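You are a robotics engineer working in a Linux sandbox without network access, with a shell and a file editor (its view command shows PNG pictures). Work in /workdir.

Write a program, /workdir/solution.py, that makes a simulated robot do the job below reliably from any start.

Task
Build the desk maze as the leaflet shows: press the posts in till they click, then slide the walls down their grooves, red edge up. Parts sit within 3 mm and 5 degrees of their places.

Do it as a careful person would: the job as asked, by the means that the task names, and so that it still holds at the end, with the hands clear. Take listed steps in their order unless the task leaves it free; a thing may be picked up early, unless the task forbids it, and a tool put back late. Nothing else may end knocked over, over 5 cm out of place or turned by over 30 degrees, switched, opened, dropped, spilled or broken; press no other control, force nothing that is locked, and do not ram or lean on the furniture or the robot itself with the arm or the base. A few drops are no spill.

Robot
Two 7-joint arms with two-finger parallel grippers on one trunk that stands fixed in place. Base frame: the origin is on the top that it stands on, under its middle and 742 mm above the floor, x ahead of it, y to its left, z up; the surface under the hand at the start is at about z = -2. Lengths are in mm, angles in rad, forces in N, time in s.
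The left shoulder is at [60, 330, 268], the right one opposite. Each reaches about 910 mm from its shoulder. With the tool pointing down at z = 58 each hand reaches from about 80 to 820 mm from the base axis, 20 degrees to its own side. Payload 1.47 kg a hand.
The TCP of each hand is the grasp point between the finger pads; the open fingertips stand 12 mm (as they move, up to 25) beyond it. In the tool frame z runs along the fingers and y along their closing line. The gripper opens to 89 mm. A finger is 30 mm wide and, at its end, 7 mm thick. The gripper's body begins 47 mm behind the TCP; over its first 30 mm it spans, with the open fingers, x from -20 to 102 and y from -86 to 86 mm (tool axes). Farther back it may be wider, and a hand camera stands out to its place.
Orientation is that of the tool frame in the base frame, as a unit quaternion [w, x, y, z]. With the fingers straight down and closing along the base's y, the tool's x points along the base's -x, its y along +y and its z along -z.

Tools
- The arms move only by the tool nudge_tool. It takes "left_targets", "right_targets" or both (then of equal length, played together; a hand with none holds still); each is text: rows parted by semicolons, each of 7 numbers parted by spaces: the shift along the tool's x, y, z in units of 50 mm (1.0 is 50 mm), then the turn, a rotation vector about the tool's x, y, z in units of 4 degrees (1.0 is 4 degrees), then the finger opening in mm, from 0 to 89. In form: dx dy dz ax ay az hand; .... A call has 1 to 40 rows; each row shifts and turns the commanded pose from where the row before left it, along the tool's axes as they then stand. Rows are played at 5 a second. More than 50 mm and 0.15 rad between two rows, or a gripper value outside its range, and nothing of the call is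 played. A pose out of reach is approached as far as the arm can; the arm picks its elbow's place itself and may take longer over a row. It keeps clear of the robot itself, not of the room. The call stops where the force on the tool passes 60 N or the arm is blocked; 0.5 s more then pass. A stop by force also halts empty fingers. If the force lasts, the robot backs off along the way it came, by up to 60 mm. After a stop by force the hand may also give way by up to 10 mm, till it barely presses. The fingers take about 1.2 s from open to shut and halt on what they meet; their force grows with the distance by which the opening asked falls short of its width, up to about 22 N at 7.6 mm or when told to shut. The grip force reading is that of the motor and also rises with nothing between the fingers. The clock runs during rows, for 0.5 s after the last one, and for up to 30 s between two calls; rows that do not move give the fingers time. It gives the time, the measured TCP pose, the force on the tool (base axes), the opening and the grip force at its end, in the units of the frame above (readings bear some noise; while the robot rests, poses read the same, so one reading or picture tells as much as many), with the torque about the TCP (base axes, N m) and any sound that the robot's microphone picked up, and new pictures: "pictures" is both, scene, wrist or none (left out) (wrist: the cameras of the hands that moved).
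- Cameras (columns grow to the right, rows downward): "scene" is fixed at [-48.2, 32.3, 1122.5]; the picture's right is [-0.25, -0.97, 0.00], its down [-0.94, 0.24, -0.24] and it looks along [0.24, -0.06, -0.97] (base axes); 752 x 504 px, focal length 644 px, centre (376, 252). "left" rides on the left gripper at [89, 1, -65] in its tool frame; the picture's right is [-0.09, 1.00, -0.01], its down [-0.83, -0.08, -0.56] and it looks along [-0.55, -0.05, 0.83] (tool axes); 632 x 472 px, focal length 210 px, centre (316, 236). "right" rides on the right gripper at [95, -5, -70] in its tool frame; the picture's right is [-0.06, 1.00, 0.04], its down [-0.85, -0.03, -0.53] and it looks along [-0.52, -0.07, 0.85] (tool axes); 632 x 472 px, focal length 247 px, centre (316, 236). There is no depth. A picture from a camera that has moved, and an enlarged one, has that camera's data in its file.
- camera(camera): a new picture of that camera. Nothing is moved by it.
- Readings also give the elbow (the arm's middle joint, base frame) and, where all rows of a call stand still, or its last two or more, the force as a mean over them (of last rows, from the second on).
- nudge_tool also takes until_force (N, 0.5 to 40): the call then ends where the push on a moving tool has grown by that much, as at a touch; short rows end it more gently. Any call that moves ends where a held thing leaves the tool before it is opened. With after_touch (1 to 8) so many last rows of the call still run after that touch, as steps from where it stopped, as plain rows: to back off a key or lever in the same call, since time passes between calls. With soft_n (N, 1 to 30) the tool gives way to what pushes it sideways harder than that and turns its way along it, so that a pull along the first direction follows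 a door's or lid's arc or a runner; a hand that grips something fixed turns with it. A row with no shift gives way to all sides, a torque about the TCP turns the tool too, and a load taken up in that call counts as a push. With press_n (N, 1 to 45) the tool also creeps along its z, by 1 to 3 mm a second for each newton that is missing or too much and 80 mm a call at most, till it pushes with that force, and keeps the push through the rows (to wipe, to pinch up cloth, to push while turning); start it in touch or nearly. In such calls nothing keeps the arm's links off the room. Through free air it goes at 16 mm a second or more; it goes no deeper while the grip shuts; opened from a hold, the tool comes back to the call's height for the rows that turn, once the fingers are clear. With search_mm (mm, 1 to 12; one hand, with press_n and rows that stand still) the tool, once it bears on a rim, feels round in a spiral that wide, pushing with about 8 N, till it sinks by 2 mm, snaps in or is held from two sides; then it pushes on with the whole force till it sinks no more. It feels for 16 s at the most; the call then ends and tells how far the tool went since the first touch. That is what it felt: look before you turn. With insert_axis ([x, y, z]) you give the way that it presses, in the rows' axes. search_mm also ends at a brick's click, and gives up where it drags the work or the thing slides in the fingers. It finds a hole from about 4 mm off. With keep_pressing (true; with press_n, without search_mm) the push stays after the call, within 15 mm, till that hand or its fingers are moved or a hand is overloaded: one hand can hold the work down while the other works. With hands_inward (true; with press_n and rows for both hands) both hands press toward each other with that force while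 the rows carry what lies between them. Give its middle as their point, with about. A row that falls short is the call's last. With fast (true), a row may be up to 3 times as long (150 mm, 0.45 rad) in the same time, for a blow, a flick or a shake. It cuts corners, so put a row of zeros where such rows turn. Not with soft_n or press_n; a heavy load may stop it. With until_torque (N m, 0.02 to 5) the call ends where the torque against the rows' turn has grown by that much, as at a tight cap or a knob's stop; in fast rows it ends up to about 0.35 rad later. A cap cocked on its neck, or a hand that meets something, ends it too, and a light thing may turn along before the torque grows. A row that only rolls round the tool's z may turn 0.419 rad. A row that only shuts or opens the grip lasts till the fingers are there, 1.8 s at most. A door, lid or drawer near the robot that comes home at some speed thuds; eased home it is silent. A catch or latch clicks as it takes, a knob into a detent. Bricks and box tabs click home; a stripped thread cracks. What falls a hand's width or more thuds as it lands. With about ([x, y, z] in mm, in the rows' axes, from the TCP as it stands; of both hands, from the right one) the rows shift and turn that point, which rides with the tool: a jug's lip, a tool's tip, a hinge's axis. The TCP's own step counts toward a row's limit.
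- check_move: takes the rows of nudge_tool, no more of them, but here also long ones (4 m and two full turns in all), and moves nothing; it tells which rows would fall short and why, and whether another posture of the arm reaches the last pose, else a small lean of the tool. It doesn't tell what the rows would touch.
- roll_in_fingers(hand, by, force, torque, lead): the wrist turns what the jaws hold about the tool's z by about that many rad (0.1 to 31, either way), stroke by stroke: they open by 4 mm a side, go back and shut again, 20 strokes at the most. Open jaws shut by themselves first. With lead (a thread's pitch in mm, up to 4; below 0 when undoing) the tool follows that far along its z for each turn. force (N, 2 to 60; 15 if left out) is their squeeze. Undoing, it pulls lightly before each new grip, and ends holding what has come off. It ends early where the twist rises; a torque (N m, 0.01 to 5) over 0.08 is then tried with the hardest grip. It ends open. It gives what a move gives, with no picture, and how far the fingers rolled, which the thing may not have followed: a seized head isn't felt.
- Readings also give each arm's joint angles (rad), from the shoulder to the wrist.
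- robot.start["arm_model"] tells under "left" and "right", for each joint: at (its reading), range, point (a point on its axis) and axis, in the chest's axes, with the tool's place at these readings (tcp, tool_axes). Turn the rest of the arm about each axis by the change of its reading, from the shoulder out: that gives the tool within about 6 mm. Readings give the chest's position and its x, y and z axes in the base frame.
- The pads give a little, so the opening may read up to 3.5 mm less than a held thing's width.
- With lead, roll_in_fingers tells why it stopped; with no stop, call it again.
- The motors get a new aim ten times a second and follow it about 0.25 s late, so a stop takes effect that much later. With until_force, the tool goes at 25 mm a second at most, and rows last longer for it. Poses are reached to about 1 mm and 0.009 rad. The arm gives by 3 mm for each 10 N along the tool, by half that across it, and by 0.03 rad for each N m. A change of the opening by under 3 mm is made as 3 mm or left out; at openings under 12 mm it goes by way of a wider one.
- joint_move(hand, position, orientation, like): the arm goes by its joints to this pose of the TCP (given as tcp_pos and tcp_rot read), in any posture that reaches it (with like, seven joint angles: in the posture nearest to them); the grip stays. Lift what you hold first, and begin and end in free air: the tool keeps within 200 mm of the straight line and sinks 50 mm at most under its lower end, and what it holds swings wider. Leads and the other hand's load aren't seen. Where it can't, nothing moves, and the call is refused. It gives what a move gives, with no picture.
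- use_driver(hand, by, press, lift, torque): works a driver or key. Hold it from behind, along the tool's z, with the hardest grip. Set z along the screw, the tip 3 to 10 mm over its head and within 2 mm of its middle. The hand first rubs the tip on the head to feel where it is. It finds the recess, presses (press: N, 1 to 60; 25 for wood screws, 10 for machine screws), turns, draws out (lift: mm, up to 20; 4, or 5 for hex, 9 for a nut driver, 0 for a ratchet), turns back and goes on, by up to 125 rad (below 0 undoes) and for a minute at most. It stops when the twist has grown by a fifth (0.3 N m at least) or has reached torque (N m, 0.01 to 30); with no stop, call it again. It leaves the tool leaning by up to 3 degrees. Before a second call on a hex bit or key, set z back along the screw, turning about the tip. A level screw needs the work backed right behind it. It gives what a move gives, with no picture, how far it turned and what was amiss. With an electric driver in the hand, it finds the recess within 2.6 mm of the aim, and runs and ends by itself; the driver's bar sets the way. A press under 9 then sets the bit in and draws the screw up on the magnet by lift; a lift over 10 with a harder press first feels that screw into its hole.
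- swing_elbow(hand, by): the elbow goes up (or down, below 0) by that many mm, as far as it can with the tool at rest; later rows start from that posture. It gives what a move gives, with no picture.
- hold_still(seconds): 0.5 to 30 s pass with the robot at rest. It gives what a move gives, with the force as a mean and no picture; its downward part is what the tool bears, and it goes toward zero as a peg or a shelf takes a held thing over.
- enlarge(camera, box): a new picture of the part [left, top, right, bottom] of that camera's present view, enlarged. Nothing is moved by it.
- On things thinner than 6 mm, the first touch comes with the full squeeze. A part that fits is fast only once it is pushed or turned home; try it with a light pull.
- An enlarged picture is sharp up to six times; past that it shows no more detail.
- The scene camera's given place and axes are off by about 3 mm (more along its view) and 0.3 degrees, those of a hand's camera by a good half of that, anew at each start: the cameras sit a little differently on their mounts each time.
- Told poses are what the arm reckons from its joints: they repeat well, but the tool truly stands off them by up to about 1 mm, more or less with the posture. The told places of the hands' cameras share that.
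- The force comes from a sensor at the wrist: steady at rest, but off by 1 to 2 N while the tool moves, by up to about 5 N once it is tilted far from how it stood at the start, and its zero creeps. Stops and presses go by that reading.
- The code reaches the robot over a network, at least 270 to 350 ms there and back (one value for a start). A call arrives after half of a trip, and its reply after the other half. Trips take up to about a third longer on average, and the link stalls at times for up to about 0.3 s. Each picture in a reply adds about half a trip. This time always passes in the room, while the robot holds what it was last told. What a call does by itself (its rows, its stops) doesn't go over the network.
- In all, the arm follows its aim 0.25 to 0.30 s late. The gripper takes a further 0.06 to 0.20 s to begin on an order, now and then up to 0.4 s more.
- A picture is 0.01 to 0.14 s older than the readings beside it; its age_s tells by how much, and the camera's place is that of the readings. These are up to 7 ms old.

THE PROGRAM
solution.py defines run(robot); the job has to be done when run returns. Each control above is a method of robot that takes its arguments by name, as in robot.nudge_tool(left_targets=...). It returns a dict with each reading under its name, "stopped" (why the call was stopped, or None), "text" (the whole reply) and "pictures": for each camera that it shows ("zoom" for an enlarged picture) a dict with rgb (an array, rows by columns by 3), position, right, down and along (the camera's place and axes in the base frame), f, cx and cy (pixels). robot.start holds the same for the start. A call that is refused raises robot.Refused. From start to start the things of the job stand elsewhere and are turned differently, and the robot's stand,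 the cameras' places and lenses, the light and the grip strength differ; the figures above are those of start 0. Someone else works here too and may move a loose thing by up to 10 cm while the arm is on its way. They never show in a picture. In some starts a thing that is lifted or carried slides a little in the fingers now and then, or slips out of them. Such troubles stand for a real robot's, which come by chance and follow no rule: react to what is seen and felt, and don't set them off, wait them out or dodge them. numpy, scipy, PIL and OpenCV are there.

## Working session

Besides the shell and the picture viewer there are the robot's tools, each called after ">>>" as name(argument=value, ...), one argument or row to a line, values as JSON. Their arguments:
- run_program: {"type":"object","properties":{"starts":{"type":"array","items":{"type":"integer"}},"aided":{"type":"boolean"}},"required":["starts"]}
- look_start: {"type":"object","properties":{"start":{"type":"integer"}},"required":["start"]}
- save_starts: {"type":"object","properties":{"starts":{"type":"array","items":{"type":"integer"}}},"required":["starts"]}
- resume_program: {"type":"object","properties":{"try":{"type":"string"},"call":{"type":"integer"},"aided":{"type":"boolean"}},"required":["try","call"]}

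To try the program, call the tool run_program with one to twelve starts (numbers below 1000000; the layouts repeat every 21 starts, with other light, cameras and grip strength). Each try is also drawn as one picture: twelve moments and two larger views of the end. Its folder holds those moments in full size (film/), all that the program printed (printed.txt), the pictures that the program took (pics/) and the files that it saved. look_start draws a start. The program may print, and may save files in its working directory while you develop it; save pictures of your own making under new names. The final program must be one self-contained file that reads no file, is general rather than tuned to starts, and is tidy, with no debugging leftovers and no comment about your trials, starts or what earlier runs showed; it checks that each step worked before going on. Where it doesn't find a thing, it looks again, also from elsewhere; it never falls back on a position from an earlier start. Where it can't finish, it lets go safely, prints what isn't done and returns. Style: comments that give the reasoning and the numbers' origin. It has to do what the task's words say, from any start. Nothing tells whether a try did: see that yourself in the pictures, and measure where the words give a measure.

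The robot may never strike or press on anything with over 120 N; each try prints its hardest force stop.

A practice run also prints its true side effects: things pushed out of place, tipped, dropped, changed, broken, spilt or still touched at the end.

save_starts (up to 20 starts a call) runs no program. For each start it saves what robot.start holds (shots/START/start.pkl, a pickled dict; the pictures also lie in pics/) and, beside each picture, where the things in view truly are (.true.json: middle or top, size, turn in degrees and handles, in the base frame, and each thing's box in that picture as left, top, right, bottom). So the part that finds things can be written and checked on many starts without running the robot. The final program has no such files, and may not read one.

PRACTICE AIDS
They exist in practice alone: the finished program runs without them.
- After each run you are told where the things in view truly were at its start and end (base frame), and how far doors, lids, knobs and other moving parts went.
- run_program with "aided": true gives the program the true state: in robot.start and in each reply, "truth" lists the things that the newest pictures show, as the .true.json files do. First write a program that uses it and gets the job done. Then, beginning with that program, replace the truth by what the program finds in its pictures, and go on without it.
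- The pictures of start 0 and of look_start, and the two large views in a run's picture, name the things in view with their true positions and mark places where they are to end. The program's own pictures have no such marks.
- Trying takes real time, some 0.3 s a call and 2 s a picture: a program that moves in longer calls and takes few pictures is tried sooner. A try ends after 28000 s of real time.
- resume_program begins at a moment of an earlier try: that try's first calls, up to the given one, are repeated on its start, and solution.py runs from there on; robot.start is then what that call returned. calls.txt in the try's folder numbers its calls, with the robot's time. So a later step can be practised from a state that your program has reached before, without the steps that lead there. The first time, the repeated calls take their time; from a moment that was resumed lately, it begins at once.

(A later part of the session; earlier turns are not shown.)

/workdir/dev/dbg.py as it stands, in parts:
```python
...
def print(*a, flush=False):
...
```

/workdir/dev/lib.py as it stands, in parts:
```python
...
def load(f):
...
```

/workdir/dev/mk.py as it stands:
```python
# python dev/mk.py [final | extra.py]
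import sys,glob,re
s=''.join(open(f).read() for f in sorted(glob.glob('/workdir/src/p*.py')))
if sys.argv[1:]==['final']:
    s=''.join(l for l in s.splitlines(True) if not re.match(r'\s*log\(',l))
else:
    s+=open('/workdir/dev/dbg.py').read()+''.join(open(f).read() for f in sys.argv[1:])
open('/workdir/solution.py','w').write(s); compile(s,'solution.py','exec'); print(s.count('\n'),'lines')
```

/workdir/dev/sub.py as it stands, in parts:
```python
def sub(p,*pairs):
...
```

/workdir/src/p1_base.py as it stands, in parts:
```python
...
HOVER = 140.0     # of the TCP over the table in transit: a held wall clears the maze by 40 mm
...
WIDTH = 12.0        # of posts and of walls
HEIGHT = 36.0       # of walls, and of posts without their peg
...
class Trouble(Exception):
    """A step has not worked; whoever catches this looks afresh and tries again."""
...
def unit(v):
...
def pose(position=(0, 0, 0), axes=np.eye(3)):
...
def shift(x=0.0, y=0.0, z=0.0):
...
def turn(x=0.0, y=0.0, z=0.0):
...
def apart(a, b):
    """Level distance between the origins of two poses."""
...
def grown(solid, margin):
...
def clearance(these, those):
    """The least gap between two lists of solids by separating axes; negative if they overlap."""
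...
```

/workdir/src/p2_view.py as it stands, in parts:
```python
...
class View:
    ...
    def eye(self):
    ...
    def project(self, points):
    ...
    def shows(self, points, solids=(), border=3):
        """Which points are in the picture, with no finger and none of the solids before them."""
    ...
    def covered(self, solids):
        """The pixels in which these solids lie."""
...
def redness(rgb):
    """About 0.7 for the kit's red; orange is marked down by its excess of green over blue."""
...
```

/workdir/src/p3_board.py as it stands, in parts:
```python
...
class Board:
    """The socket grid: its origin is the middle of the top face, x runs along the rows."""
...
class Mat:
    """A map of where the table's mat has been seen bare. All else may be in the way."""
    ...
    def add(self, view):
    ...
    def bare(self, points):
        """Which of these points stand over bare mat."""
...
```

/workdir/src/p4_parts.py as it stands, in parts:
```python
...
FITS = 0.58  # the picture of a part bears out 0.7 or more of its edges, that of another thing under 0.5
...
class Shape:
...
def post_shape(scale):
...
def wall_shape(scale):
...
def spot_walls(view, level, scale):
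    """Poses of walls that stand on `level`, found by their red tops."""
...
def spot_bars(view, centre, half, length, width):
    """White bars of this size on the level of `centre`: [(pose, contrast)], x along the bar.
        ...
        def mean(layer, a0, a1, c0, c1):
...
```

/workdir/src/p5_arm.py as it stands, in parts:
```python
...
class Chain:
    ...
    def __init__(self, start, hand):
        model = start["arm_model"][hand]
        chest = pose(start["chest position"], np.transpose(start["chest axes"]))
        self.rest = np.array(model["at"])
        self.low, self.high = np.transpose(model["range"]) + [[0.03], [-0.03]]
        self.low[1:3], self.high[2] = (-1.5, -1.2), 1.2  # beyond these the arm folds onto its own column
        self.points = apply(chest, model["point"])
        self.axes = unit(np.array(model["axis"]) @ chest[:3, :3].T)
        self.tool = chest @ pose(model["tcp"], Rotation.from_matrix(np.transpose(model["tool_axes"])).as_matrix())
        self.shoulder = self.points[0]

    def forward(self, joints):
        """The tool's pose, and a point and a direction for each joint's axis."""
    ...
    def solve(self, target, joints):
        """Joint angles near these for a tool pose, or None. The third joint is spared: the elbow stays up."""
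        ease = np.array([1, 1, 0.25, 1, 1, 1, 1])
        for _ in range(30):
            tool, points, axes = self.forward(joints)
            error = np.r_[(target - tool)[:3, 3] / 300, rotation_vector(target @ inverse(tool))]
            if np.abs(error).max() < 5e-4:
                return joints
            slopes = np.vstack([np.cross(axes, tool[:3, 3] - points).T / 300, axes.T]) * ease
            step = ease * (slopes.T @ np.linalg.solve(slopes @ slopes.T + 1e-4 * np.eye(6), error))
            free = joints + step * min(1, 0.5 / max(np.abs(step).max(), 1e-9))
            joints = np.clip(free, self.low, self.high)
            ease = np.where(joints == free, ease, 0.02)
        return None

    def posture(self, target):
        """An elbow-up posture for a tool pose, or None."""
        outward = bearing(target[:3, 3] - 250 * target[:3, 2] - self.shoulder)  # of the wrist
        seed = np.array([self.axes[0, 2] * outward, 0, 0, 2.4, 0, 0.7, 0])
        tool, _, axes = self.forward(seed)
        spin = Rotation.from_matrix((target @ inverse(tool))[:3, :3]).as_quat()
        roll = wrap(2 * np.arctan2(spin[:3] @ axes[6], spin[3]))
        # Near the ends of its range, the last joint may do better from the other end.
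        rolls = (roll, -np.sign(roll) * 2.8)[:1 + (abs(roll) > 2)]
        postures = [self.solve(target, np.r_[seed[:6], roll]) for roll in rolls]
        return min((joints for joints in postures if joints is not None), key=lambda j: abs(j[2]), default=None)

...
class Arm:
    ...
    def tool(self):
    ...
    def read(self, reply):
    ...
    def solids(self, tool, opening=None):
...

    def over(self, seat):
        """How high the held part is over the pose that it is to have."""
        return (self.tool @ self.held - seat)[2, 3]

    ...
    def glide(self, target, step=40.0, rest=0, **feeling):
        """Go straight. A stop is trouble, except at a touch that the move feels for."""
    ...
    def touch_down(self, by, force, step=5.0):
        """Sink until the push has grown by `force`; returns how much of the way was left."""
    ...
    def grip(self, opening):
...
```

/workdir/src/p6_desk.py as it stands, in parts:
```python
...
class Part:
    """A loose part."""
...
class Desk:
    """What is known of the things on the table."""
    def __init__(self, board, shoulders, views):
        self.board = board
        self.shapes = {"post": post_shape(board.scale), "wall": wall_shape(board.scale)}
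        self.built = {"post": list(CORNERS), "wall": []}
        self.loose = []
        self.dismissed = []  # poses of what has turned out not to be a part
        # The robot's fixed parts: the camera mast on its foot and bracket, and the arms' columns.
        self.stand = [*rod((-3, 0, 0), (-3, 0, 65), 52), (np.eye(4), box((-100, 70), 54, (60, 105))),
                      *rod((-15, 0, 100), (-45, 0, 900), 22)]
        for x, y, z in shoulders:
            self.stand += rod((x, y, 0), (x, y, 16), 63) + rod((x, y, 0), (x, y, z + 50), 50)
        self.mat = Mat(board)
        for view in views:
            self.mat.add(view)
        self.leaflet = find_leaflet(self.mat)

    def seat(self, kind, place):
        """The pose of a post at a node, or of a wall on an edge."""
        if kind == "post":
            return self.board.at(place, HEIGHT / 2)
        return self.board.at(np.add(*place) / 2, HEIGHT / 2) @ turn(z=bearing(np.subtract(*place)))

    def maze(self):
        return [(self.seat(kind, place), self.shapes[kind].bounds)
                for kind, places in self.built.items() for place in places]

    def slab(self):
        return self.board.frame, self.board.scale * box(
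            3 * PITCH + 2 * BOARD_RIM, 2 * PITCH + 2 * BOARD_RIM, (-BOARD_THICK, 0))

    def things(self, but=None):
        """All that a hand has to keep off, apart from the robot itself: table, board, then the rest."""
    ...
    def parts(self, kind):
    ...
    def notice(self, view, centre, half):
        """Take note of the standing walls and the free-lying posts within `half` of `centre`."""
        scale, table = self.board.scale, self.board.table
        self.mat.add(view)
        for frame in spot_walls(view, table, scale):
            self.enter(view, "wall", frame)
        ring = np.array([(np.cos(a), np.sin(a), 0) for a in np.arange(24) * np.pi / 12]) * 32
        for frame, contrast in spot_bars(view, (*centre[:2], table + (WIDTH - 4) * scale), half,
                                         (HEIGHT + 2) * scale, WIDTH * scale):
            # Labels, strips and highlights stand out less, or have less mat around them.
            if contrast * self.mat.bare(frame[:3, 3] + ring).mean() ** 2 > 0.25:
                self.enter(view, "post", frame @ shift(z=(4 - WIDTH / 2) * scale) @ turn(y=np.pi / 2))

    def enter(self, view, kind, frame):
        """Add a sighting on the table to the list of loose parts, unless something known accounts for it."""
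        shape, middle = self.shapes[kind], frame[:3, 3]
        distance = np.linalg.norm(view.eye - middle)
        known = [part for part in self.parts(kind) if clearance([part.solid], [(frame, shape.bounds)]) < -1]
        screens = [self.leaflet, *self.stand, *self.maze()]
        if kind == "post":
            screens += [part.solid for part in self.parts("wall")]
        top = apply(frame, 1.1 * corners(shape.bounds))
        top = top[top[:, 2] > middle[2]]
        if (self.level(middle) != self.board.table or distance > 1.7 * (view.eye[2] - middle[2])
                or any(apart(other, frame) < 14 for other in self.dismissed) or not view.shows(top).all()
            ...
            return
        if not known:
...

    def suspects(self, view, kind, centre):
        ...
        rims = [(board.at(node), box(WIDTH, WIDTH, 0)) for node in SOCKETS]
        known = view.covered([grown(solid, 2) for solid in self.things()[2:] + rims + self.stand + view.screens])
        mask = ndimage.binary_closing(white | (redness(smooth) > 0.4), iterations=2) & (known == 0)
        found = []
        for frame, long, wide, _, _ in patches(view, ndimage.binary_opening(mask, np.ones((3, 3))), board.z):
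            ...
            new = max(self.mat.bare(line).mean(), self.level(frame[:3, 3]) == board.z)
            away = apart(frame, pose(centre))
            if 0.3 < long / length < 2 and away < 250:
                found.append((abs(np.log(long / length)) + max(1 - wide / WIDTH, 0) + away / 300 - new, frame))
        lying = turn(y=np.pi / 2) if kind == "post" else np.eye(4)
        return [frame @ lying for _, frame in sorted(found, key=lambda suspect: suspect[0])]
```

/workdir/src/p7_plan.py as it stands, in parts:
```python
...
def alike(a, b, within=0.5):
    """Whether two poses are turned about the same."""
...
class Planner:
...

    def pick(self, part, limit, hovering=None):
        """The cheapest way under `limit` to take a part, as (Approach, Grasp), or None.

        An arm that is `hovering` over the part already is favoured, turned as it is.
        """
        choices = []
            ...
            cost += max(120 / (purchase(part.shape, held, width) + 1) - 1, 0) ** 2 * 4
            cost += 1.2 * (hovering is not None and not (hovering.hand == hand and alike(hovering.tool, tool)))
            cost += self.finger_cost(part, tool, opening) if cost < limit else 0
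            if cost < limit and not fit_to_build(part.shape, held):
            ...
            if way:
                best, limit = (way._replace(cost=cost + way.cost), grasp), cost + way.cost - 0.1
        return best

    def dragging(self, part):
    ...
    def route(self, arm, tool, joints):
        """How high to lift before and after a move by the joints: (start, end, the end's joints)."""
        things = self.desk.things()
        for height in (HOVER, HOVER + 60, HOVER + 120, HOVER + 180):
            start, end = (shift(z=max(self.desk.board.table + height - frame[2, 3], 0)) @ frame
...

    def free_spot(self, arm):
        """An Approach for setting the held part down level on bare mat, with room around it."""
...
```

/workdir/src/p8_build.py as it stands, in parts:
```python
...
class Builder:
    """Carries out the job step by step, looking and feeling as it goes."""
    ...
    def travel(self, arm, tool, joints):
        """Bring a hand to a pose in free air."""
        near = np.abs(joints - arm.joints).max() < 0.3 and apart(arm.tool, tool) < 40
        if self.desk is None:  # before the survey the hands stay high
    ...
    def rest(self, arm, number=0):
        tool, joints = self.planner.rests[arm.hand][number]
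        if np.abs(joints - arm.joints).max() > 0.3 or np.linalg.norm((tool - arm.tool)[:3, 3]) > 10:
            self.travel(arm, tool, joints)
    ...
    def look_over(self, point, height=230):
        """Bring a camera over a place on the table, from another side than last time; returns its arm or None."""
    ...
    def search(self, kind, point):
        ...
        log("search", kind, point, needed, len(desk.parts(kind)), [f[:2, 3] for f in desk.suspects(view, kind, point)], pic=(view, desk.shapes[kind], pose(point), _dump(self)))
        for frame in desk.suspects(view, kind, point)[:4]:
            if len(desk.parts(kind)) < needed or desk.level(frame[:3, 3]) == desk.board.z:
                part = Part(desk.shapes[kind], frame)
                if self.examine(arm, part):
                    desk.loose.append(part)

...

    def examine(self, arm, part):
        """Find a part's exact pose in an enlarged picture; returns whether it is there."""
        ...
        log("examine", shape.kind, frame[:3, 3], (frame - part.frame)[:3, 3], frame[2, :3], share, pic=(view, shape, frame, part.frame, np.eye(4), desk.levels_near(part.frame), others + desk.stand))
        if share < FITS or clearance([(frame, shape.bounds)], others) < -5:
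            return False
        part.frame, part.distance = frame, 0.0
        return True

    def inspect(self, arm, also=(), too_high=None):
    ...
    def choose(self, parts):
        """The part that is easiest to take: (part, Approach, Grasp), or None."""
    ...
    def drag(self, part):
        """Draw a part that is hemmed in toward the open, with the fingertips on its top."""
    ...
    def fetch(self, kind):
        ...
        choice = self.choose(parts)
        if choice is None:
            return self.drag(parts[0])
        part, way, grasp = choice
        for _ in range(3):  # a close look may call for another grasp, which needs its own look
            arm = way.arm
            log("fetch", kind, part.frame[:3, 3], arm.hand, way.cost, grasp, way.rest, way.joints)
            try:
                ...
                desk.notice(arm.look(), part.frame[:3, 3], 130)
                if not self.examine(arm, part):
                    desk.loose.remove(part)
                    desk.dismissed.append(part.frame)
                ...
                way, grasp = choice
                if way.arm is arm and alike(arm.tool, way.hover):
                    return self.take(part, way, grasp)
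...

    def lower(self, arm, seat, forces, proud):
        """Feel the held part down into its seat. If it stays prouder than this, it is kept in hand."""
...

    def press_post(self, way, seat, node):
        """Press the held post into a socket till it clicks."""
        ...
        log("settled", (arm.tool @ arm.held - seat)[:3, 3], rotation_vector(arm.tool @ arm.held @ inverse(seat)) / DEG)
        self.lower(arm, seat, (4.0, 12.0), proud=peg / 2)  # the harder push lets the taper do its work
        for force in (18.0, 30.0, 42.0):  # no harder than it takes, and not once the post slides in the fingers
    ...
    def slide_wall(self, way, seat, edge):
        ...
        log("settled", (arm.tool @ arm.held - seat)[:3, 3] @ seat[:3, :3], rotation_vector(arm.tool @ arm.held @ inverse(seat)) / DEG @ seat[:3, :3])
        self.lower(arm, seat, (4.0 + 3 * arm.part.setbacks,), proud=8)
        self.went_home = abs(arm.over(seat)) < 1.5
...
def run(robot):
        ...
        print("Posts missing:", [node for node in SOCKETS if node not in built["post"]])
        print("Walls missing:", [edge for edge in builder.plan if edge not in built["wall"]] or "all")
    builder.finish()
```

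View /workdir/view/a.png

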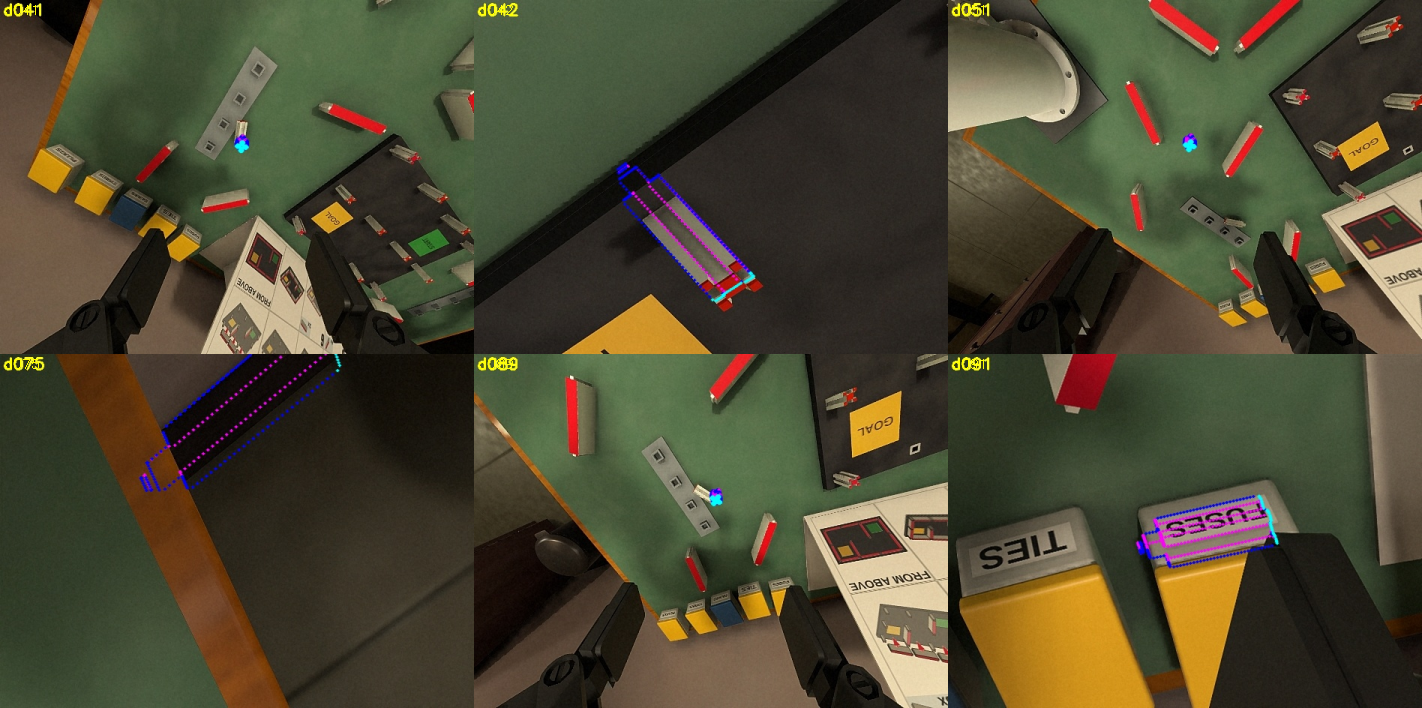

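```bash
cd /workdir/dev; cat t18.py; cat lib.py; cat sub.py; sed -n '/^class Mat/,/^def find_leaflet/p' ../src/p3_board.py
```

```text
exec(open('lib.py').read())
_p=patches; M={}
def patches(v,m,z): M['m']=m; return _p(v,m,z)
ranks=collections.defaultdict(list); ims=[]
for s in range(22,42,1):
    d,pl=fake(s); d.dismissed=[]; L,V,b,c,r=calib(s)
    for name in ('left_p1','right_p1'):
        v=V.get(name)
        if v is None: continue
        for p in list(d.loose):
            if apart(p.frame,v.frame)>230 or not v.shows(apply(p.frame,corners(p.shape.bounds)),d.stand+[d.leaflet]).all(): continue
            d.loose.remove(p); S=d.suspects(v,p.shape.kind,p.frame[:3,3]+(50,50,0)); d.loose.append(p)
            k=[i for i,f in enumerate(S) if apart(f,p.frame)<25]; ranks[p.shape.kind].append(k[0] if k else -1); ranks['n'].append(len(S))
            if not k:
                q=tuple(v.project(p.frame[:3,3]))
                ims+=[cv2.resize(cv2.getRectSubPix(np.float32(x),(90,90),q),None,fx=1.8,fy=1.8) for x in (v.rgb,np.dstack([M['m']*255]*3))]
for k,v in ranks.items(): print(k,collections.Counter(v))
tile(ims[:40],8,'../view/a.png')
import glob,pickle,sys,time,json
for _f in sorted(glob.glob('/workdir/src/p*.py')): exec(compile(open(_f).read(),_f,'exec'))
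np.set_printoptions(precision=2,suppress=True,linewidth=170)
def data(s):
    L=pickle.load(open(f'/workdir/data/s{s}.pkl','rb')); V={}
    for k,p in L.items():
        if isinstance(p,dict):
            v=View(p); v.hand=k.split('_')[0]; v.tool=pose(*p['tcp']); V[k]=v
            v.screens=[(v.tool,b) for b in finger_boxes(89)] if 'finger_boxes' in globals() else [(v.tool,box(32,(s*43,s*62),(-50,13))) for s in(1,-1)]
    return L,V
def calib(s):
    L,V=data(s); z=np.mean([L[h+'_touch'][0][2] for h in HANDS])-fingertip(30)
    b=find_board(V['right_p1'],z) or find_board(V['left_p1'],z) or find_board(V['left_v1'],z)
    vs=[V[h+k] for h in HANDS for k in('_c0','_c180')]
    b,c=calibrate(vs,b,{h:L[h+'_touch'][0][2]-fingertip(30) if s!=36 else 7.5 for h in HANDS}); r=getattr(calibrate,'rms',0)
    for v in V.values(): v.frame=c[v.hand][0]@v.told@c[v.hand][1]
    return L,V,b,c,r
def loadpic(f,c=np.eye(4)):
    f=f[:-4] if f.endswith('.png') else f
    p=json.load(open(f+'.json')); p['rgb']=cv2.imread(f+'.png')[:,:,::-1]; return View(p,np.eye(4),c)
def tile(ims,cols,out):
    h=max(i.shape[0] for i in ims); w=max(i.shape[1] for i in ims)
    ims=[cv2.copyMakeBorder(np.ascontiguousarray(np.clip(i,0,255).astype(np.uint8)[:,:,::-1]),0,h-i.shape[0],0,w-i.shape[1],0) for i in ims]
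    while len(ims)%cols: ims.append(ims[0]*0)
    cv2.imwrite(out,np.vstack([np.hstack(ims[k:k+cols]) for k in range(0,len(ims),cols)]))
def rayv(v,uv):
    f=(np.array(uv,float)-v.centre)/v.f; return unit(v.frame[:3,:2]@f+v.frame[:3,2])
def tri(*obs):
    A=np.zeros((3,3));b=np.zeros(3)
    for v,uv in obs:
        d=rayv(v,uv);M=np.eye(3)-np.outer(d,d);A+=M;b+=M@v.eye
    return np.linalg.solve(A,b)
def draw(v,shape,frame,solids=(),im=None,col=None):
    im=np.ascontiguousarray(v.rgb.copy()) if im is None else im
    p,n,r=shape.outline(v,frame,solids)
    for q,rr in zip(v.project(apply(frame,p)),r):
        cv2.circle(im,(int(round(q[0]*8)),int(round(q[1]*8))),10,col or ((0,255,255) if rr else (0,0,255)),-1,cv2.LINE_AA,3)
    return im
class FakeArm:
    def __init__(s,st,h): s.hand=h; s.chain=Chain(st,h); s.part=None; s.joints=s.chain.rest; s.width=12
    solids=Arm.solids
def fake(s):
    D=pickle.load(open('/workdir/data/desks.pkl','rb'))[s]; d=Desk.__new__(Desk); b=d.board=Board(*D['numbers'])
    d.shapes={"post":post_shape(b.scale),"wall":wall_shape(b.scale)}; d.built={"post":list(CORNERS),"wall":[]}; d.stand=D['stand']; d.leaflet=D['leaflet']; d.mat=Mat(b); d.mat.seen=D['seen']
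    T=pickle.load(open(f'/workdir/data/s{s}.pkl','rb'))['truth']; d.loose=[]
    for t in T:
        if t['name']=='short wall': p=Part(d.shapes['wall'],shift(*t['centre'][:2],b.table+18*b.scale)@turn(z=t['yaw']*DEG)); p.rating=1; d.loose.append(p)
    for k,f,r in D['loose']:
        if k=='post' and r>0.24: p=Part(d.shapes['post'],f); p.rating=r; d.loose.append(p)
    st=pickle.load(open('/workdir/shots/0/start.pkl','rb')); pl=Planner({h:FakeArm(st,h) for h in HANDS}); pl.desk=d
    return d,pl
def load(f):
    d,kind,scale,frame,what,*rest=pickle.load(open(f,'rb')); v=View.__new__(View); v.__dict__.update(d); v.rgb=cv2.imdecode(d['rgb'],1)[:,:,::-1].astype(np.float32)
    key=kind,round(scale,4)
    if key not in _SH: _SH[key]=(post_shape if kind=='post' else wall_shape)(scale)
    return v,_SH[key],frame,what,rest
_SH={}
def draw(v,shape,frame,text=''):
    im=np.ascontiguousarray(v.rgb.copy()); p,n,k=shape.edges(v,frame)
    for q,kk in zip(v.project(apply(frame,p)),k): cv2.circle(im,(int(round(q[0]*8)),int(round(q[1]*8))),10,[(0,0,255),(255,0,255),(0,255,255)][kk],-1,cv2.LINE_AA,3)
    cv2.putText(im,text,(4,22),0,0.8,(255,255,0),2); return im
def sub(p,*pairs):
    import glob
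    p=glob.glob('/workdir/src/'+p+'*')[0]; s=open(p).read()
    for a,b in pairs:
        if isinstance(a,tuple):
            assert s.count(a[0])==1,(p,a[0],s.count(a[0])); i=s.index(a[0]); j=s.index(a[1],i) if a[1] else len(s); s=s[:i]+b+s[j:]
        else:
            assert s.count(a)==1,(p,a,s.count(a)); s=s.replace(a,b)
    open(p,'w').write(s)
class Mat:
    """A map of where the table's mat has been seen bare. All else may be in the way."""

    STEP, HALF = 2.0, np.array([800.0, 500.0])

    def __init__(self, board):
        self.plane = board.frame @ shift(z=board.table - board.z)
        self.seen = np.zeros((2 * self.HALF[::-1] / self.STEP + 1).astype(int), bool)
        self.tints = {}

    def tinted(self, view):
        """Which pixels of a view have the mat's colour."""
        logs = np.log(cv2.GaussianBlur(view.rgb, (0, 0), 1.0) + 6)
        tint = logs[..., [0, 2]] - logs[..., [1]]
        if view.hand not in self.tints:  # each camera has its own cast; most of what surrounds the board is mat
            ring = apply(self.plane, [(x, y, 0) for x in range(-450, 451, 15) for y in range(-180, 150, 15)
                                      if abs(x) > 2.2 * PITCH])
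            columns, rows = view.project(ring[view.shows(ring)]).astype(int).T
            self.tints[view.hand] = np.median(tint[rows, columns], 0)
        alike = np.linalg.norm(tint - self.tints[view.hand], axis=2) < 0.09  # grey is 0.2 or more away
        return alike & (logs[..., 1] > np.log(35))  # black has no tint to speak of

    def add(self, view):
        mask = copy.copy(view)
        mask.rgb = np.pad(self.tinted(view)[1:-1, 1:-1], 1).astype(np.float32)
        self.seen |= ndimage.binary_opening(mask.flattened(self.plane, self.HALF, self.STEP)[0] > 0.5)

    def bare(self, points):
        """Which of these points stand over bare mat."""
        cells = np.round((apply(inverse(self.plane), points)[..., :2] + self.HALF) / self.STEP).astype(int)
        cells = np.clip(cells, 0, np.subtract(self.seen.shape[::-1], 1))
        return self.seen[cells[..., 1], cells[..., 0]]


def find_leaflet(mat):
```

```bash
cd /workdir/dev; cat >> lib.py <<'EOF'
def log(*a,**k): pass
def _desk(D):
    d = Desk.__new__(Desk); b = d.board = Board(*D["numbers"]); d.shapes = {"post": post_shape(b.scale), "wall": wall_shape(b.scale)}
    d.built, d.stand, d.leaflet, d.dismissed = D["built"], D["stand"], D["leaflet"], []
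    d.mat = Mat(b); sh = d.mat.seen.shape; d.mat.__dict__.update(D["mat"]); d.mat.seen = np.unpackbits(d.mat.seen)[:sh[0] * sh[1]].reshape(sh) > 0
    d.loose = [Part(d.shapes[k], f, x) for k, f, x in D["loose"]]
    return d
EOF
cat > t19.py <<'EOF'
exec(open('lib.py').read())
n=0
for f in sorted(glob.glob('../runs/023_start49/d*.pkl')):
    if pickle.load(open(f,'rb'))[4]!='search': continue
    v,sh,fr,what,rest=load(f); d=_desk(rest[0]); c=fr[:3,3]; T=pose((458,-205,5))
    if apart(fr,T)>250: continue
    s=d.board.scale; ring = np.array([(np.cos(a), np.sin(a), 0) for a in np.arange(24) * np.pi / 12]) * 32
    known=v.covered([grown(x,2) for x in d.things()[2:]+d.stand+v.screens])
    B=[(ct,d.mat.bare(b[:3,3]+ring).mean(),apart(b,T)<16,b) for b,ct in spot_bars(v,(*c[:2],d.board.table+8*s),250,38*s,12*s) if v.shows(b[:3,3]).all() and not known[tuple(v.project(b[:3,3]).astype(int)[::-1])]]
    B.sort(key=lambda b:-b[0]*b[1])
    print(f[-8:],int(apart(v.frame,T)),len(B),' '.join('%s%.2f/%.2f'%('*'*b[2].item(),b[0],b[1]) for b in B[:5]))
    n+=1
    if n>14: break
EOF
python t19.py
```

```text
d041.pkl 71 1 *0.52/0.67
d051.pkl 273 5 0.19/0.79 0.21/0.58 0.17/0.46 *0.12/0.62 0.11/0.42
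d071.pkl 254 5 *0.27/0.67 0.23/0.58 0.13/0.79 0.18/0.50 0.13/0.50
d089.pkl 85 4 *0.43/0.71 0.14/0.79 0.12/0.42 0.14/0.33
d105.pkl 96 9 *0.43/0.62 0.15/0.79 0.13/0.79 0.15/0.58 0.11/0.58
d115.pkl 152 4 0.16/0.67 0.18/0.58 0.18/0.50 0.16/0.46
d132.pkl 224 6 *0.28/0.62 0.26/0.67 0.16/0.79 0.12/0.83 0.13/0.46
d152.pkl 76 3 *0.52/0.67 0.11/0.83 0.16/0.38
d162.pkl 253 6 0.20/0.79 0.24/0.58 *0.17/0.62 0.13/0.54 0.15/0.46
d177.pkl 262 5 *0.22/0.67 0.22/0.58 0.14/0.71 0.15/0.54 0.16/0.46
d187.pkl 334 4 *0.50/0.67 0.19/0.62 0.15/0.58 0.18/0.50
d213.pkl 102 10 *0.44/0.67 0.36/0.67 0.13/0.79 0.18/0.54 0.16/0.58
d221.pkl 118 2 0.15/0.50 0.13/0.50
d238.pkl 193 6 *0.32/0.67 0.17/0.79 0.14/0.83 0.17/0.67 0.12/0.71
d248.pkl 242 4 *0.55/0.67 0.15/0.71 0.16/0.50 0.15/0.50
```

```bash
cd /workdir/dev; for r in 47 50 67; do grep -B9 "wall does not go" ../runs/023_start$r/log.txt | grep -v "fetch\|take\|examine\|gripped" | sed 's/  */ /g; s/true \[.*\] d/d/' | cut -c1-130; echo; done | head -70
```

```text
 924.6 inspect wall [0.89 0.03 -0.15] [-0.01 0.05 0.02] 0.83 d048
 924.6 tops ((1,2),(2,2)) right [-0.84 -0.61 0.00] [-0.55 -0.79 0.00] 
 929.6 inspect wall [-0.11 0.18 -0.60] [-0.02 0.21 0.06] 0.78 d049
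 929.6 near True [-0.75 -0.22 0.00] 
 931.6 settled [0.02 0.84 36.5] [-0.04 0.29 -0.23] 
 933.2 lowered 4.00 [-0.18 0.06 34.2] [-0.10 -0.50 0.30] 
 933.2 !! Trying again: the wall does not go down
--
1061.9 inspect wall [0.29 0.05 -0.16] [-0.00 -0.18 0.06] 0.79 d060
1061.9 tops ((3,0),(3,1)) right [0.11 -0.41 0.00] [0.30 -0.27 0.00] 
1066.9 inspect wall [0.05 0.05 -0.04] [0.00 0.13 0.02] 0.82 d061
1066.9 near True [-0.02 -0.32 0.00] 
1069.0 settled [0.97 0.60 36.0] [0.11 0.18 0.11] 
1070.5 lowered 4.00 [-0.56 -0.23 34.1] [0.50 -0.80 0.20] 
1070.5 !! Trying again: the wall does not go down

 842.9 inspect wall [1.25 -0.18 0.96] [-0.03 -0.39 -0.15] 0.57 d046
 842.9 SLID wall [0.52 -0.01 3.11] [-0.00 0.32 -0.25] 0.79 d047
 842.9 tops ((0,2),(1,2)) right [0.20 -0.34 0.00] [0.25 -0.78 0.00] 
 848.1 inspect wall [0.52 -0.04 0.41] [0.00 -0.03 0.05] 0.80 d048
 848.1 near True [0.50 -0.00 0.00] 
 850.1 settled [0.58 0.25 36.3] [0.00 0.11 -0.25] 
 851.7 lowered 4.00 [0.36 1.37 34.4] [-0.50 -0.50 0.40] 
 851.7 !! Trying again: the wall does not go down
 857.6 inspect wall [-0.55 0.15 -0.51] [-0.02 0.04 0.14] 0.81 d049
 857.6 tops ((0,2),(1,2)) right [-0.00 0.02 0.00] [0.03 -0.40 0.00] 
 862.4 inspect wall [0.31 0.01 -0.19] [0.01 -0.08 0.00] 0.79 d050
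 862.4 near True [0.18 0.07 0.00] 
 864.5 settled [0.38 -0.18 37.1] [0.16 -0.26 0.25] 
 866.4 lowered 7.00 [0.17 0.91 35.0] [-0.80 -0.30 1.10] 
 866.4 !! Trying again: the wall does not go down

 842.4 inspect wall [0.29 0.31 -0.00] [0.01 0.26 -0.04] 0.79 d040
 842.4 tops ((2,1),(2,2)) right [0.22 -0.11 0.00] [0.80 0.23 0.00] 
 848.2 inspect wall [0.27 -0.06 0.07] [-0.01 0.21 -0.09] 0.82 d041
 848.2 near True [-0.07 -0.02 0.00] 
 850.4 settled [0.40 -0.32 40.1] [0.28 0.09 -0.05] 
 853.4 lowered 4.00 [0.63 -0.21 18.2] [1.00 -1.20 -0.10] 
 853.4 !! Trying again: the wall does not go down
--
1349.3 inspect wall [0.43 0.01 0.23] [-0.01 0.30 -0.07] 0.72 d073
1349.3 tops ((2,0),(3,0)) right [-0.21 0.22 0.00] [-0.28 1.00 0.00] 
1354.6 inspect wall [-0.13 0.43 -0.25] [0.01 -0.06 0.06] 0.77 d074
1354.6 near True [-0.32 -0.04 0.00] 
1356.8 settled [0.32 0.38 39.5] [-0.11 -0.12 0.10] 
1360.2 lowered 4.00 [0.18 0.58 13.3] [0.30 0.50 0.20] 
1360.2 !! Trying again: the wall does not go down
```

```bash
cd /workdir/dev; grep "settled\|lowered\|!!\|BUILT wall\|SLID wall" ../runs/023_start64/log.txt | sed -n '/BUILT wall/,$p' | sed 's/  */ /g; s/true \[.*\] d/d/; s/Trying again: //' | cut -c1-100 | grep -B3 -A3 "does not go" | head -70
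```

```text
 947.0 BUILT wall ((2,1),(2,2)) 
 984.2 settled [0.33 -0.31 37.1] [0.02 0.05 -0.02] 
 985.6 lowered 4.00 [1.04 -0.21 35.3] [0.20 0.60 0.00] 
 985.6 !! the wall does not go down
 998.7 settled [0.67 0.36 37.2] [0.02 0.00 -0.04] 
1000.4 lowered 7.00 [0.79 0.14 35.3] [-0.30 0.60 -0.10] 
1000.4 !! the wall does not go down
1013.5 settled [-0.13 0.56 37.9] [-0.12 0.15 -0.02] 
1018.0 lowered 10.00 [-0.00 0.00 1.28] [-0.10 0.50 0.90] 
1021.4 BUILT wall ((0,2),(1,2)) 
--
1183.2 SLID wall [2.28 -0.09 2.20] [0.01 0.00 0.03] 0.73 d078
1190.8 settled [-0.17 -0.40 36.5] [-0.13 -0.31 0.01] 
1192.2 lowered 4.00 [0.23 -0.98 35.9] [0.10 0.90 0.50] 
1192.2 !! the wall does not go down
1205.9 settled [0.43 -0.27 37.5] [-0.21 -0.18 0.08] 
1207.6 lowered 7.00 [0.73 -0.59 35.2] [0.20 0.90 -0.10] 
1207.6 !! the wall does not go down
1220.7 settled [0.34 -0.83 36.8] [-0.06 -0.28 -0.12] 
1222.7 lowered 10.00 [0.04 -1.71 34.2] [0.50 0.80 -0.30] 
1222.7 !! the wall does not go down
1228.8 SLID wall [-1.35 -0.53 0.53] [0.02 -2.61 -0.19] 0.79 d085
1236.1 settled [-0.43 0.60 37.7] [-0.22 -0.12 -0.05] 
1240.8 lowered 13.00 [0.94 -0.76 0.55] [0.10 0.60 1.50] 
--
1314.6 SLID wall [-0.87 0.19 3.68] [-0.02 -2.49 0.18] 0.86 d093
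1321.8 settled [0.65 0.08 36.8] [-0.07 -0.22 -0.08] 
1323.2 lowered 4.00 [-0.26 0.16 35.0] [1.10 0.90 -0.80] 
1323.2 !! the wall does not go down
1371.1 settled [-0.01 -0.06 36.8] [-0.09 -0.03 -0.12] 
1375.5 lowered 4.00 [0.48 0.04 0.78] [0.80 0.80 -0.30] 
1378.9 BUILT wall ((3,1),(3,2)) 
```

```bash
cd /workdir/dev; cat > ed.py <<'EOF'
from sub import sub
sub('p5',
('''        ease = np.array([1, 1, 0.25, 1, 1, 1, 1])
''','''        ease = np.array([1, 1, 0.25, 1, 1, 1, 1])
        low, high = np.minimum(self.low, joints), np.maximum(self.high, joints)  # the robot may have gone farther
'''),
('np.clip(free, self.low, self.high)','np.clip(free, low, high)'),
('rolls = (roll, -np.sign(roll) * 2.8)','rolls = (np.clip(roll, -2.8, 2.8), -np.sign(roll) * 2.8)'),
('''+ [[0.03], [-0.03]]
''','''+ [[0.08], [-0.08]]  # nearer, the elbow swings out
'''))
sub('p7',
(('''        things = self.desk.things()
        for height in (HOVER, HOVER + 60''','''    def free_spot'''),
'''        things, ends, routes = self.desk.things(), [(arm.tool, arm.joints), (tool, joints)], []
        for height in self.desk.board.table + HOVER + np.arange(0, 181, 45):
            for k, (frame, posture) in enumerate(ends):
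                lifted = shift(z=max(height - frame[2, 3], 0)) @ frame
                if (posture := arm.chain.solve(lifted, posture)) is not None:
                    ends[k] = lifted, posture
            (start, first), (end, last) = ends
            room = [clearance(arm.solids(arm.chain.forward(between)[0]), things)
                    for between in np.linspace(first, last, 20)]
            if min(room) > min(20, room[0] - 2, room[-1] - 2):
                return start, end, last
            routes += [(start, end, last)] * (min(room) > 5)
        if not routes:
            raise Trouble(f"the {arm.hand} arm has no clear way")
        return routes[-1]

'''.replace('routes += [(start, end, last)] * (min(room) > 5)','if min(room) > 5:\n                routes.append((start, end, last))')),
('''            cost += 1.2 * (hovering is not None and not (hovering.hand == hand and alike(hovering.tool, tool)))
''',''),
('''            if way:
                best, limit = (way._replace(cost=cost + way.cost), grasp), cost + way.cost - 0.1
''','''            cost += way.cost + 1.2 * (hovering and not way.arm.stands_like(way.joints)) if way else np.inf
            if cost < limit:
                best, limit = (way._replace(cost=cost), grasp), cost - 0.1
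'''),
('def pick(self, part, limit, hovering=None)','def pick(self, part, limit, hovering=False)'),
('An arm that is `hovering` over the part already is favoured, turned as it is.','If an arm is `hovering` over the part already, its present posture is favoured.'))
sub('p5',('''    def over(self, seat):''','''    def stands_like(self, joints, within=0.6):
        return np.abs(joints - self.joints).max() < within

    def over(self, seat):'''))
sub('p6',
(('''        scale, table = self.board.scale, self.board.table
        self.mat.add(view)''','''    def enter('''),
'''        self.mat.add(view)
        for frame in spot_walls(view, self.board.table, self.board.scale):
            self.enter(view, "wall", frame)
        for frame, rating in self.bars(view, centre, half):
            if rating > 0.25:
                self.enter(view, "post", frame @ turn(y=np.pi / 2))

    def bars(self, view, centre, half):
        """What may be posts on the table: (pose, rating). Labels, strips and highlights rate under 0.2."""
        scale = self.board.scale
        ring = np.array([(np.cos(a), np.sin(a), 0) for a in np.arange(24) * np.pi / 12]) * 32
        for frame, contrast in spot_bars(view, (*centre[:2], self.board.table + (WIDTH - 4) * scale), half,
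                                         (HEIGHT + 2) * scale, WIDTH * scale):
            yield frame @ shift(z=(4 - WIDTH / 2) * scale), contrast * self.mat.bare(frame[:3, 3] + ring).mean() ** 2

'''),
('''            away = apart(frame, pose(centre))
            if 0.3 < long / length < 2 and away < 250:
                found.append((abs(np.log(long / length)) + max(1 - wide / WIDTH, 0) + away / 300 - new, frame))
        lying = turn(y=np.pi / 2) if kind == "post" else np.eye(4)
        return [frame @ lying for _, frame in sorted(found, key=lambda suspect: suspect[0])]''',
'''            if 0.3 < long / length < 2:
                found.append((abs(np.log(long / length)) + max(1 - wide / WIDTH, 0) - new, frame))
        if kind == "post":  # one that touches something pale merges with it, but it is still a bar
            found += [(0.5 - 7 * rating, frame) for frame, rating in self.bars(view, centre, 250)
                      if view.shows(frame[:3, 3], accounted).all()]
        lying = turn(y=np.pi / 2) if kind == "post" else np.eye(4)
        found.sort(key=lambda suspect: suspect[0] + apart(suspect[1], pose(centre)) / 300)
        return [frame @ lying for _, frame in found if apart(frame, pose(centre)) < 250]'''),
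('''        known = view.covered([grown(solid, 2) for solid in self.things()[2:] + rims + self.stand + view.screens])
        mask = ndimage.binary_closing(white | (redness(smooth) > 0.4), iterations=2) & (known == 0)
''','''        accounted = [grown(solid, 2) for solid in self.things()[2:] + rims + self.stand + view.screens]
        mask = ndimage.binary_closing(white | (redness(smooth) > 0.4), iterations=2) & (view.covered(accounted) == 0)
'''))
sub('p8',
('near = np.abs(joints - arm.joints).max() < 0.3 and apart','near = arm.stands_like(joints, 0.3) and apart'),
('if np.abs(joints - arm.joints).max() > 0.3 or np','if not arm.stands_like(joints, 0.3) or np'),
('''point)[:4]:
            if len''','''point)[:5]:
            if len'''),
('''                if self.examine(arm, part):
                    desk.loose.append(part)''','''                if self.examine(arm, part, FITS + 0.08):
                    desk.loose.append(part)'''),
('def examine(self, arm, part):','def examine(self, arm, part, fits=FITS):'),
('''        if share < FITS or clearance([(frame, shape.bounds)], others) < -5:
            return False
        part.frame, part.distance = frame, 0.0
        return True
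''','''        # One camera tells distance poorly, so what is in line with a known part of this kind is that part.
        twins = [unit(other[:3, 3] - view.eye) for other, bounds in others if bounds is shape.bounds]
        if (share < fits or clearance([(frame, shape.bounds)], others) < -5
                or any(np.linalg.norm(np.cross(ray, frame[:3, 3] - view.eye)) < 7 for ray in twins)):
            return False
        part.frame, part.distance = frame, 0.0
        return True

    def confirm(self, arm, part):
        """Measure a part's pose from close by, or strike it off the list."""
        if not (arm and self.examine(arm, part)):
            self.desk.loose.remove(part)
            self.desk.dismissed.append(part.frame)
            self.losses.append(part.frame[:3, 3])
            raise Trouble(f"there is no {part.shape.kind} where one was seen")
'''),
('''        if choice is None:
            return self.drag(parts[0])
''','''        if choice is None:
            self.confirm(self.look_over(parts[0].frame[:3, 3], HOVER + 20), parts[0])
            choice = self.choose(parts[:1])
        if choice is None:
            return self.drag(parts[0])
'''),
(('''                if not self.examine(arm, part):
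                    desk.loose.remove''','''                if choice is None:
                    raise Trouble(f"there is no room'''),'''                self.confirm(arm, part)
                choice = self.planner.pick(part, 20, hovering=True)
'''),
('if way.arm is arm and alike(arm.tool, way.hover):','if way.arm is arm and arm.stands_like(way.joints):'),
(('    def lower(','    def press_post'),'''    def lower(self, arm, seat, rim):
        """Feel the held part down into its seat, `rim` mm deep. If it stays out, it is kept in hand.

        The joints' friction and the camera each leave it off by up to 1 mm, which is all
        the play that there is. Where it lands on the rim, the first of these errors is
        read off and mended, and the second is tried out.
        """
        self.unchecked, arm.clicked = (arm, seat), False
        arm.touch_down(arm.over(seat) + 2, force=4.0, step=2.5)
        log("lowered", (arm.tool @ arm.held - seat)[:3, 3] @ seat[:3, :3], arm.force)
        for trial in (0, 0.8, -0.8):
            if arm.over(seat) > rim - 2.5 and arm.width > WIDTH / 3:
                error = (arm.tool @ arm.held - seat)[:2, 3]
                arm.glide(shift(*(trial * seat[:2, 0] - error), 4) @ arm.offset @ arm.aim, step=4.0)
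                arm.touch_down(arm.over(seat) + 2, force=4.0, step=2.5)
                log("lowered again", trial, (arm.tool @ arm.held - seat)[:3, 3] @ seat[:3, :3], arm.force)
        if not arm.clicked and 2 < arm.over(seat) < HEIGHT - 8:  # it rubs in the grooves or on the peg's taper
            arm.touch_down(arm.over(seat) + 4, force=11.0, step=2.5)
            log("lowered harder", (arm.tool @ arm.held - seat)[:3, 3] @ seat[:3, :3], arm.force)
        if not arm.clicked and arm.over(seat) > min(rim / 2, 8):
            self.unchecked = None
            raise Trouble(f"the {arm.part.shape.kind} does not go down")

'''),
('self.lower(arm, seat, (4.0, 12.0), proud=peg / 2)  # the harder push lets the taper do its work','self.lower(arm, seat, peg)'),
('self.lower(arm, seat, (4.0 + 3 * arm.part.setbacks,), proud=8)','self.lower(arm, seat, HEIGHT * board.scale)'),
('''        print("Walls missing:", [edge for edge in builder.plan if edge not in built["wall"]] or "all")''',
'''        print("Walls missing:", [edge for edge in builder.plan if edge not in built["wall"]] if builder.plan else "all")'''))
EOF
python ed.py; python chk.py; python mk.py; time python t9.py "range(21,28)" 5 | tail -12
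```

```text
unused globals []
unknown attrs ['HALF', 'Refused', 'STEP', '_replace', 'arm', 'askew', 'camera', 'check_move', 'endwise', 'enlarge', 'format_exc', 'gap', 'getcwd', 'hold_still', 'hover', 'joint_move', 'lean', 'loads', 'nudge_tool', 'start', 'x']
unused defs ['__getattr__', '__init__', 'truth']
long lines [1964, 1966, 1975, 1978, 1982, 2000, 2001, 2003, 2005, 2016, 2019]
2054 lines
25 post [74. 53.] 11.6 left E lean -35 skew 0 off 11 gap 6 rest 0 [-0.7 -0.   3. ] 3.4
25 post [74. 53.] 11.9 left E lean -35 skew 0 off -11 gap 6 rest 0 [-0.8 -0.3  3.1] 3.3
25 post [ 137. -412.] 11.3 right E lean -35 skew 0 off 11 gap 6 rest 0 [-0.6  0.   2.9] 4.0
25 post [ 137. -412.] 10.7 right E lean -25 skew 0 off 0 gap 6 rest 0 [-0.8 -0.   2.9] 4.5
26 post [501. 122.] 6.9 left  lean -8 skew 0 off 0 gap 3 rest 0 [ 0.1 -0.   2.3] 1.0
26 post [501. 122.] 5.1 left  lean 0 skew -12 off -12 gap 6 rest 0 [ 0.1 -0.   2.2] 0.6
26 post [ 185. -235.] 6.4 left  lean 0 skew 0 off -15 gap 6 rest 1 [0.4 0.  1.7] 4.3
26 post [   1. -208.] 9.8 right  lean -25 skew 0 off -19 gap 6 rest 0 [-0.8  0.   2.9] 5.3
26 post [   1. -208.] 10.9 right E lean -35 skew 0 off 11 gap 3 rest 0 [-0.7  0.   2.9] 6.8
27 post [ 186. -352.] 10.4 right  lean -35 skew 0 off 0 gap 6 rest 0 [-0.6  0.   2.9] 7.0
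27 post [ 186. -352.] 7.2 left  lean -15 skew 0 off -15 gap 6 rest 2 [0.7 0.  1.4] 5.1
27 post [498. -86.] 5.6 right  lean 0 skew 0 off 15 gap 6 rest 0 [0.2 0.  2.1] 0.6
real	2m42.595s
user	2m41.146s
sys	0m0.155s
```

```bash
cd /workdir/dev; nproc; cat > e11.py <<'EOF'

# forced drops
_travel = Builder.travel
_D = {}
def _travel2(self, arm, tool, joints):
    if "rng" not in _D: _D["rng"] = np.random.default_rng(int(abs(arm.chain.rest.sum()) * 1e5) + 1); _D["post"] = _D["wall"] = 0
    r = _D["rng"]
    if arm.part and not getattr(arm.part, "tested", False):
        arm.part.tested = True; k = arm.part.shape.kind
        if r.random() < 0.25 and _D[k] < (2 if k == "post" else 3):
            _D[k] += 1
            if r.random() < 0.7: _travel(self, arm, tool, joints); arm.glide(shift(*r.uniform(-40, 40, 2)) @ arm.tool)
            log("FORCED DROP", k, arm.tool[:3, 3]); arm.grip(20); arm.grip(0); raise Trouble("forced")
    _travel(self, arm, tool, joints)
Builder.travel = _travel2
EOF
python mk.py e11.py; cat sm.py
```

```text
2
2069 lines
import sys,glob,re,collections
for d in sorted(sum([glob.glob('/workdir/runs/'+a+'*') for a in sys.argv[1:]],[])):
    L=open(d+'/log.txt').read().split('\n'); T=collections.OrderedDict(); nb=0; tb=0
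    for l in L:
        if ' BUILT ' in l: nb+=1; tb=l.split()[0]
        if '!!' in l and 'missing' not in l and 'is built' not in l:
            m=l.split('!! ')[1].replace('Trying again: ','').replace('; the commanded pose is now the measured one','')[:64]; T.setdefault(m,[]).append(l.split('.')[0].strip())
    print(d.split('/')[-1],'built',nb,'at',tb,'CRASH' if any('Error' in l for l in L) else '')
    for m,t in T.items(): print('   ',m,'x%d'%len(t) if len(t)>4 else '',' '.join(t[:4]))
```

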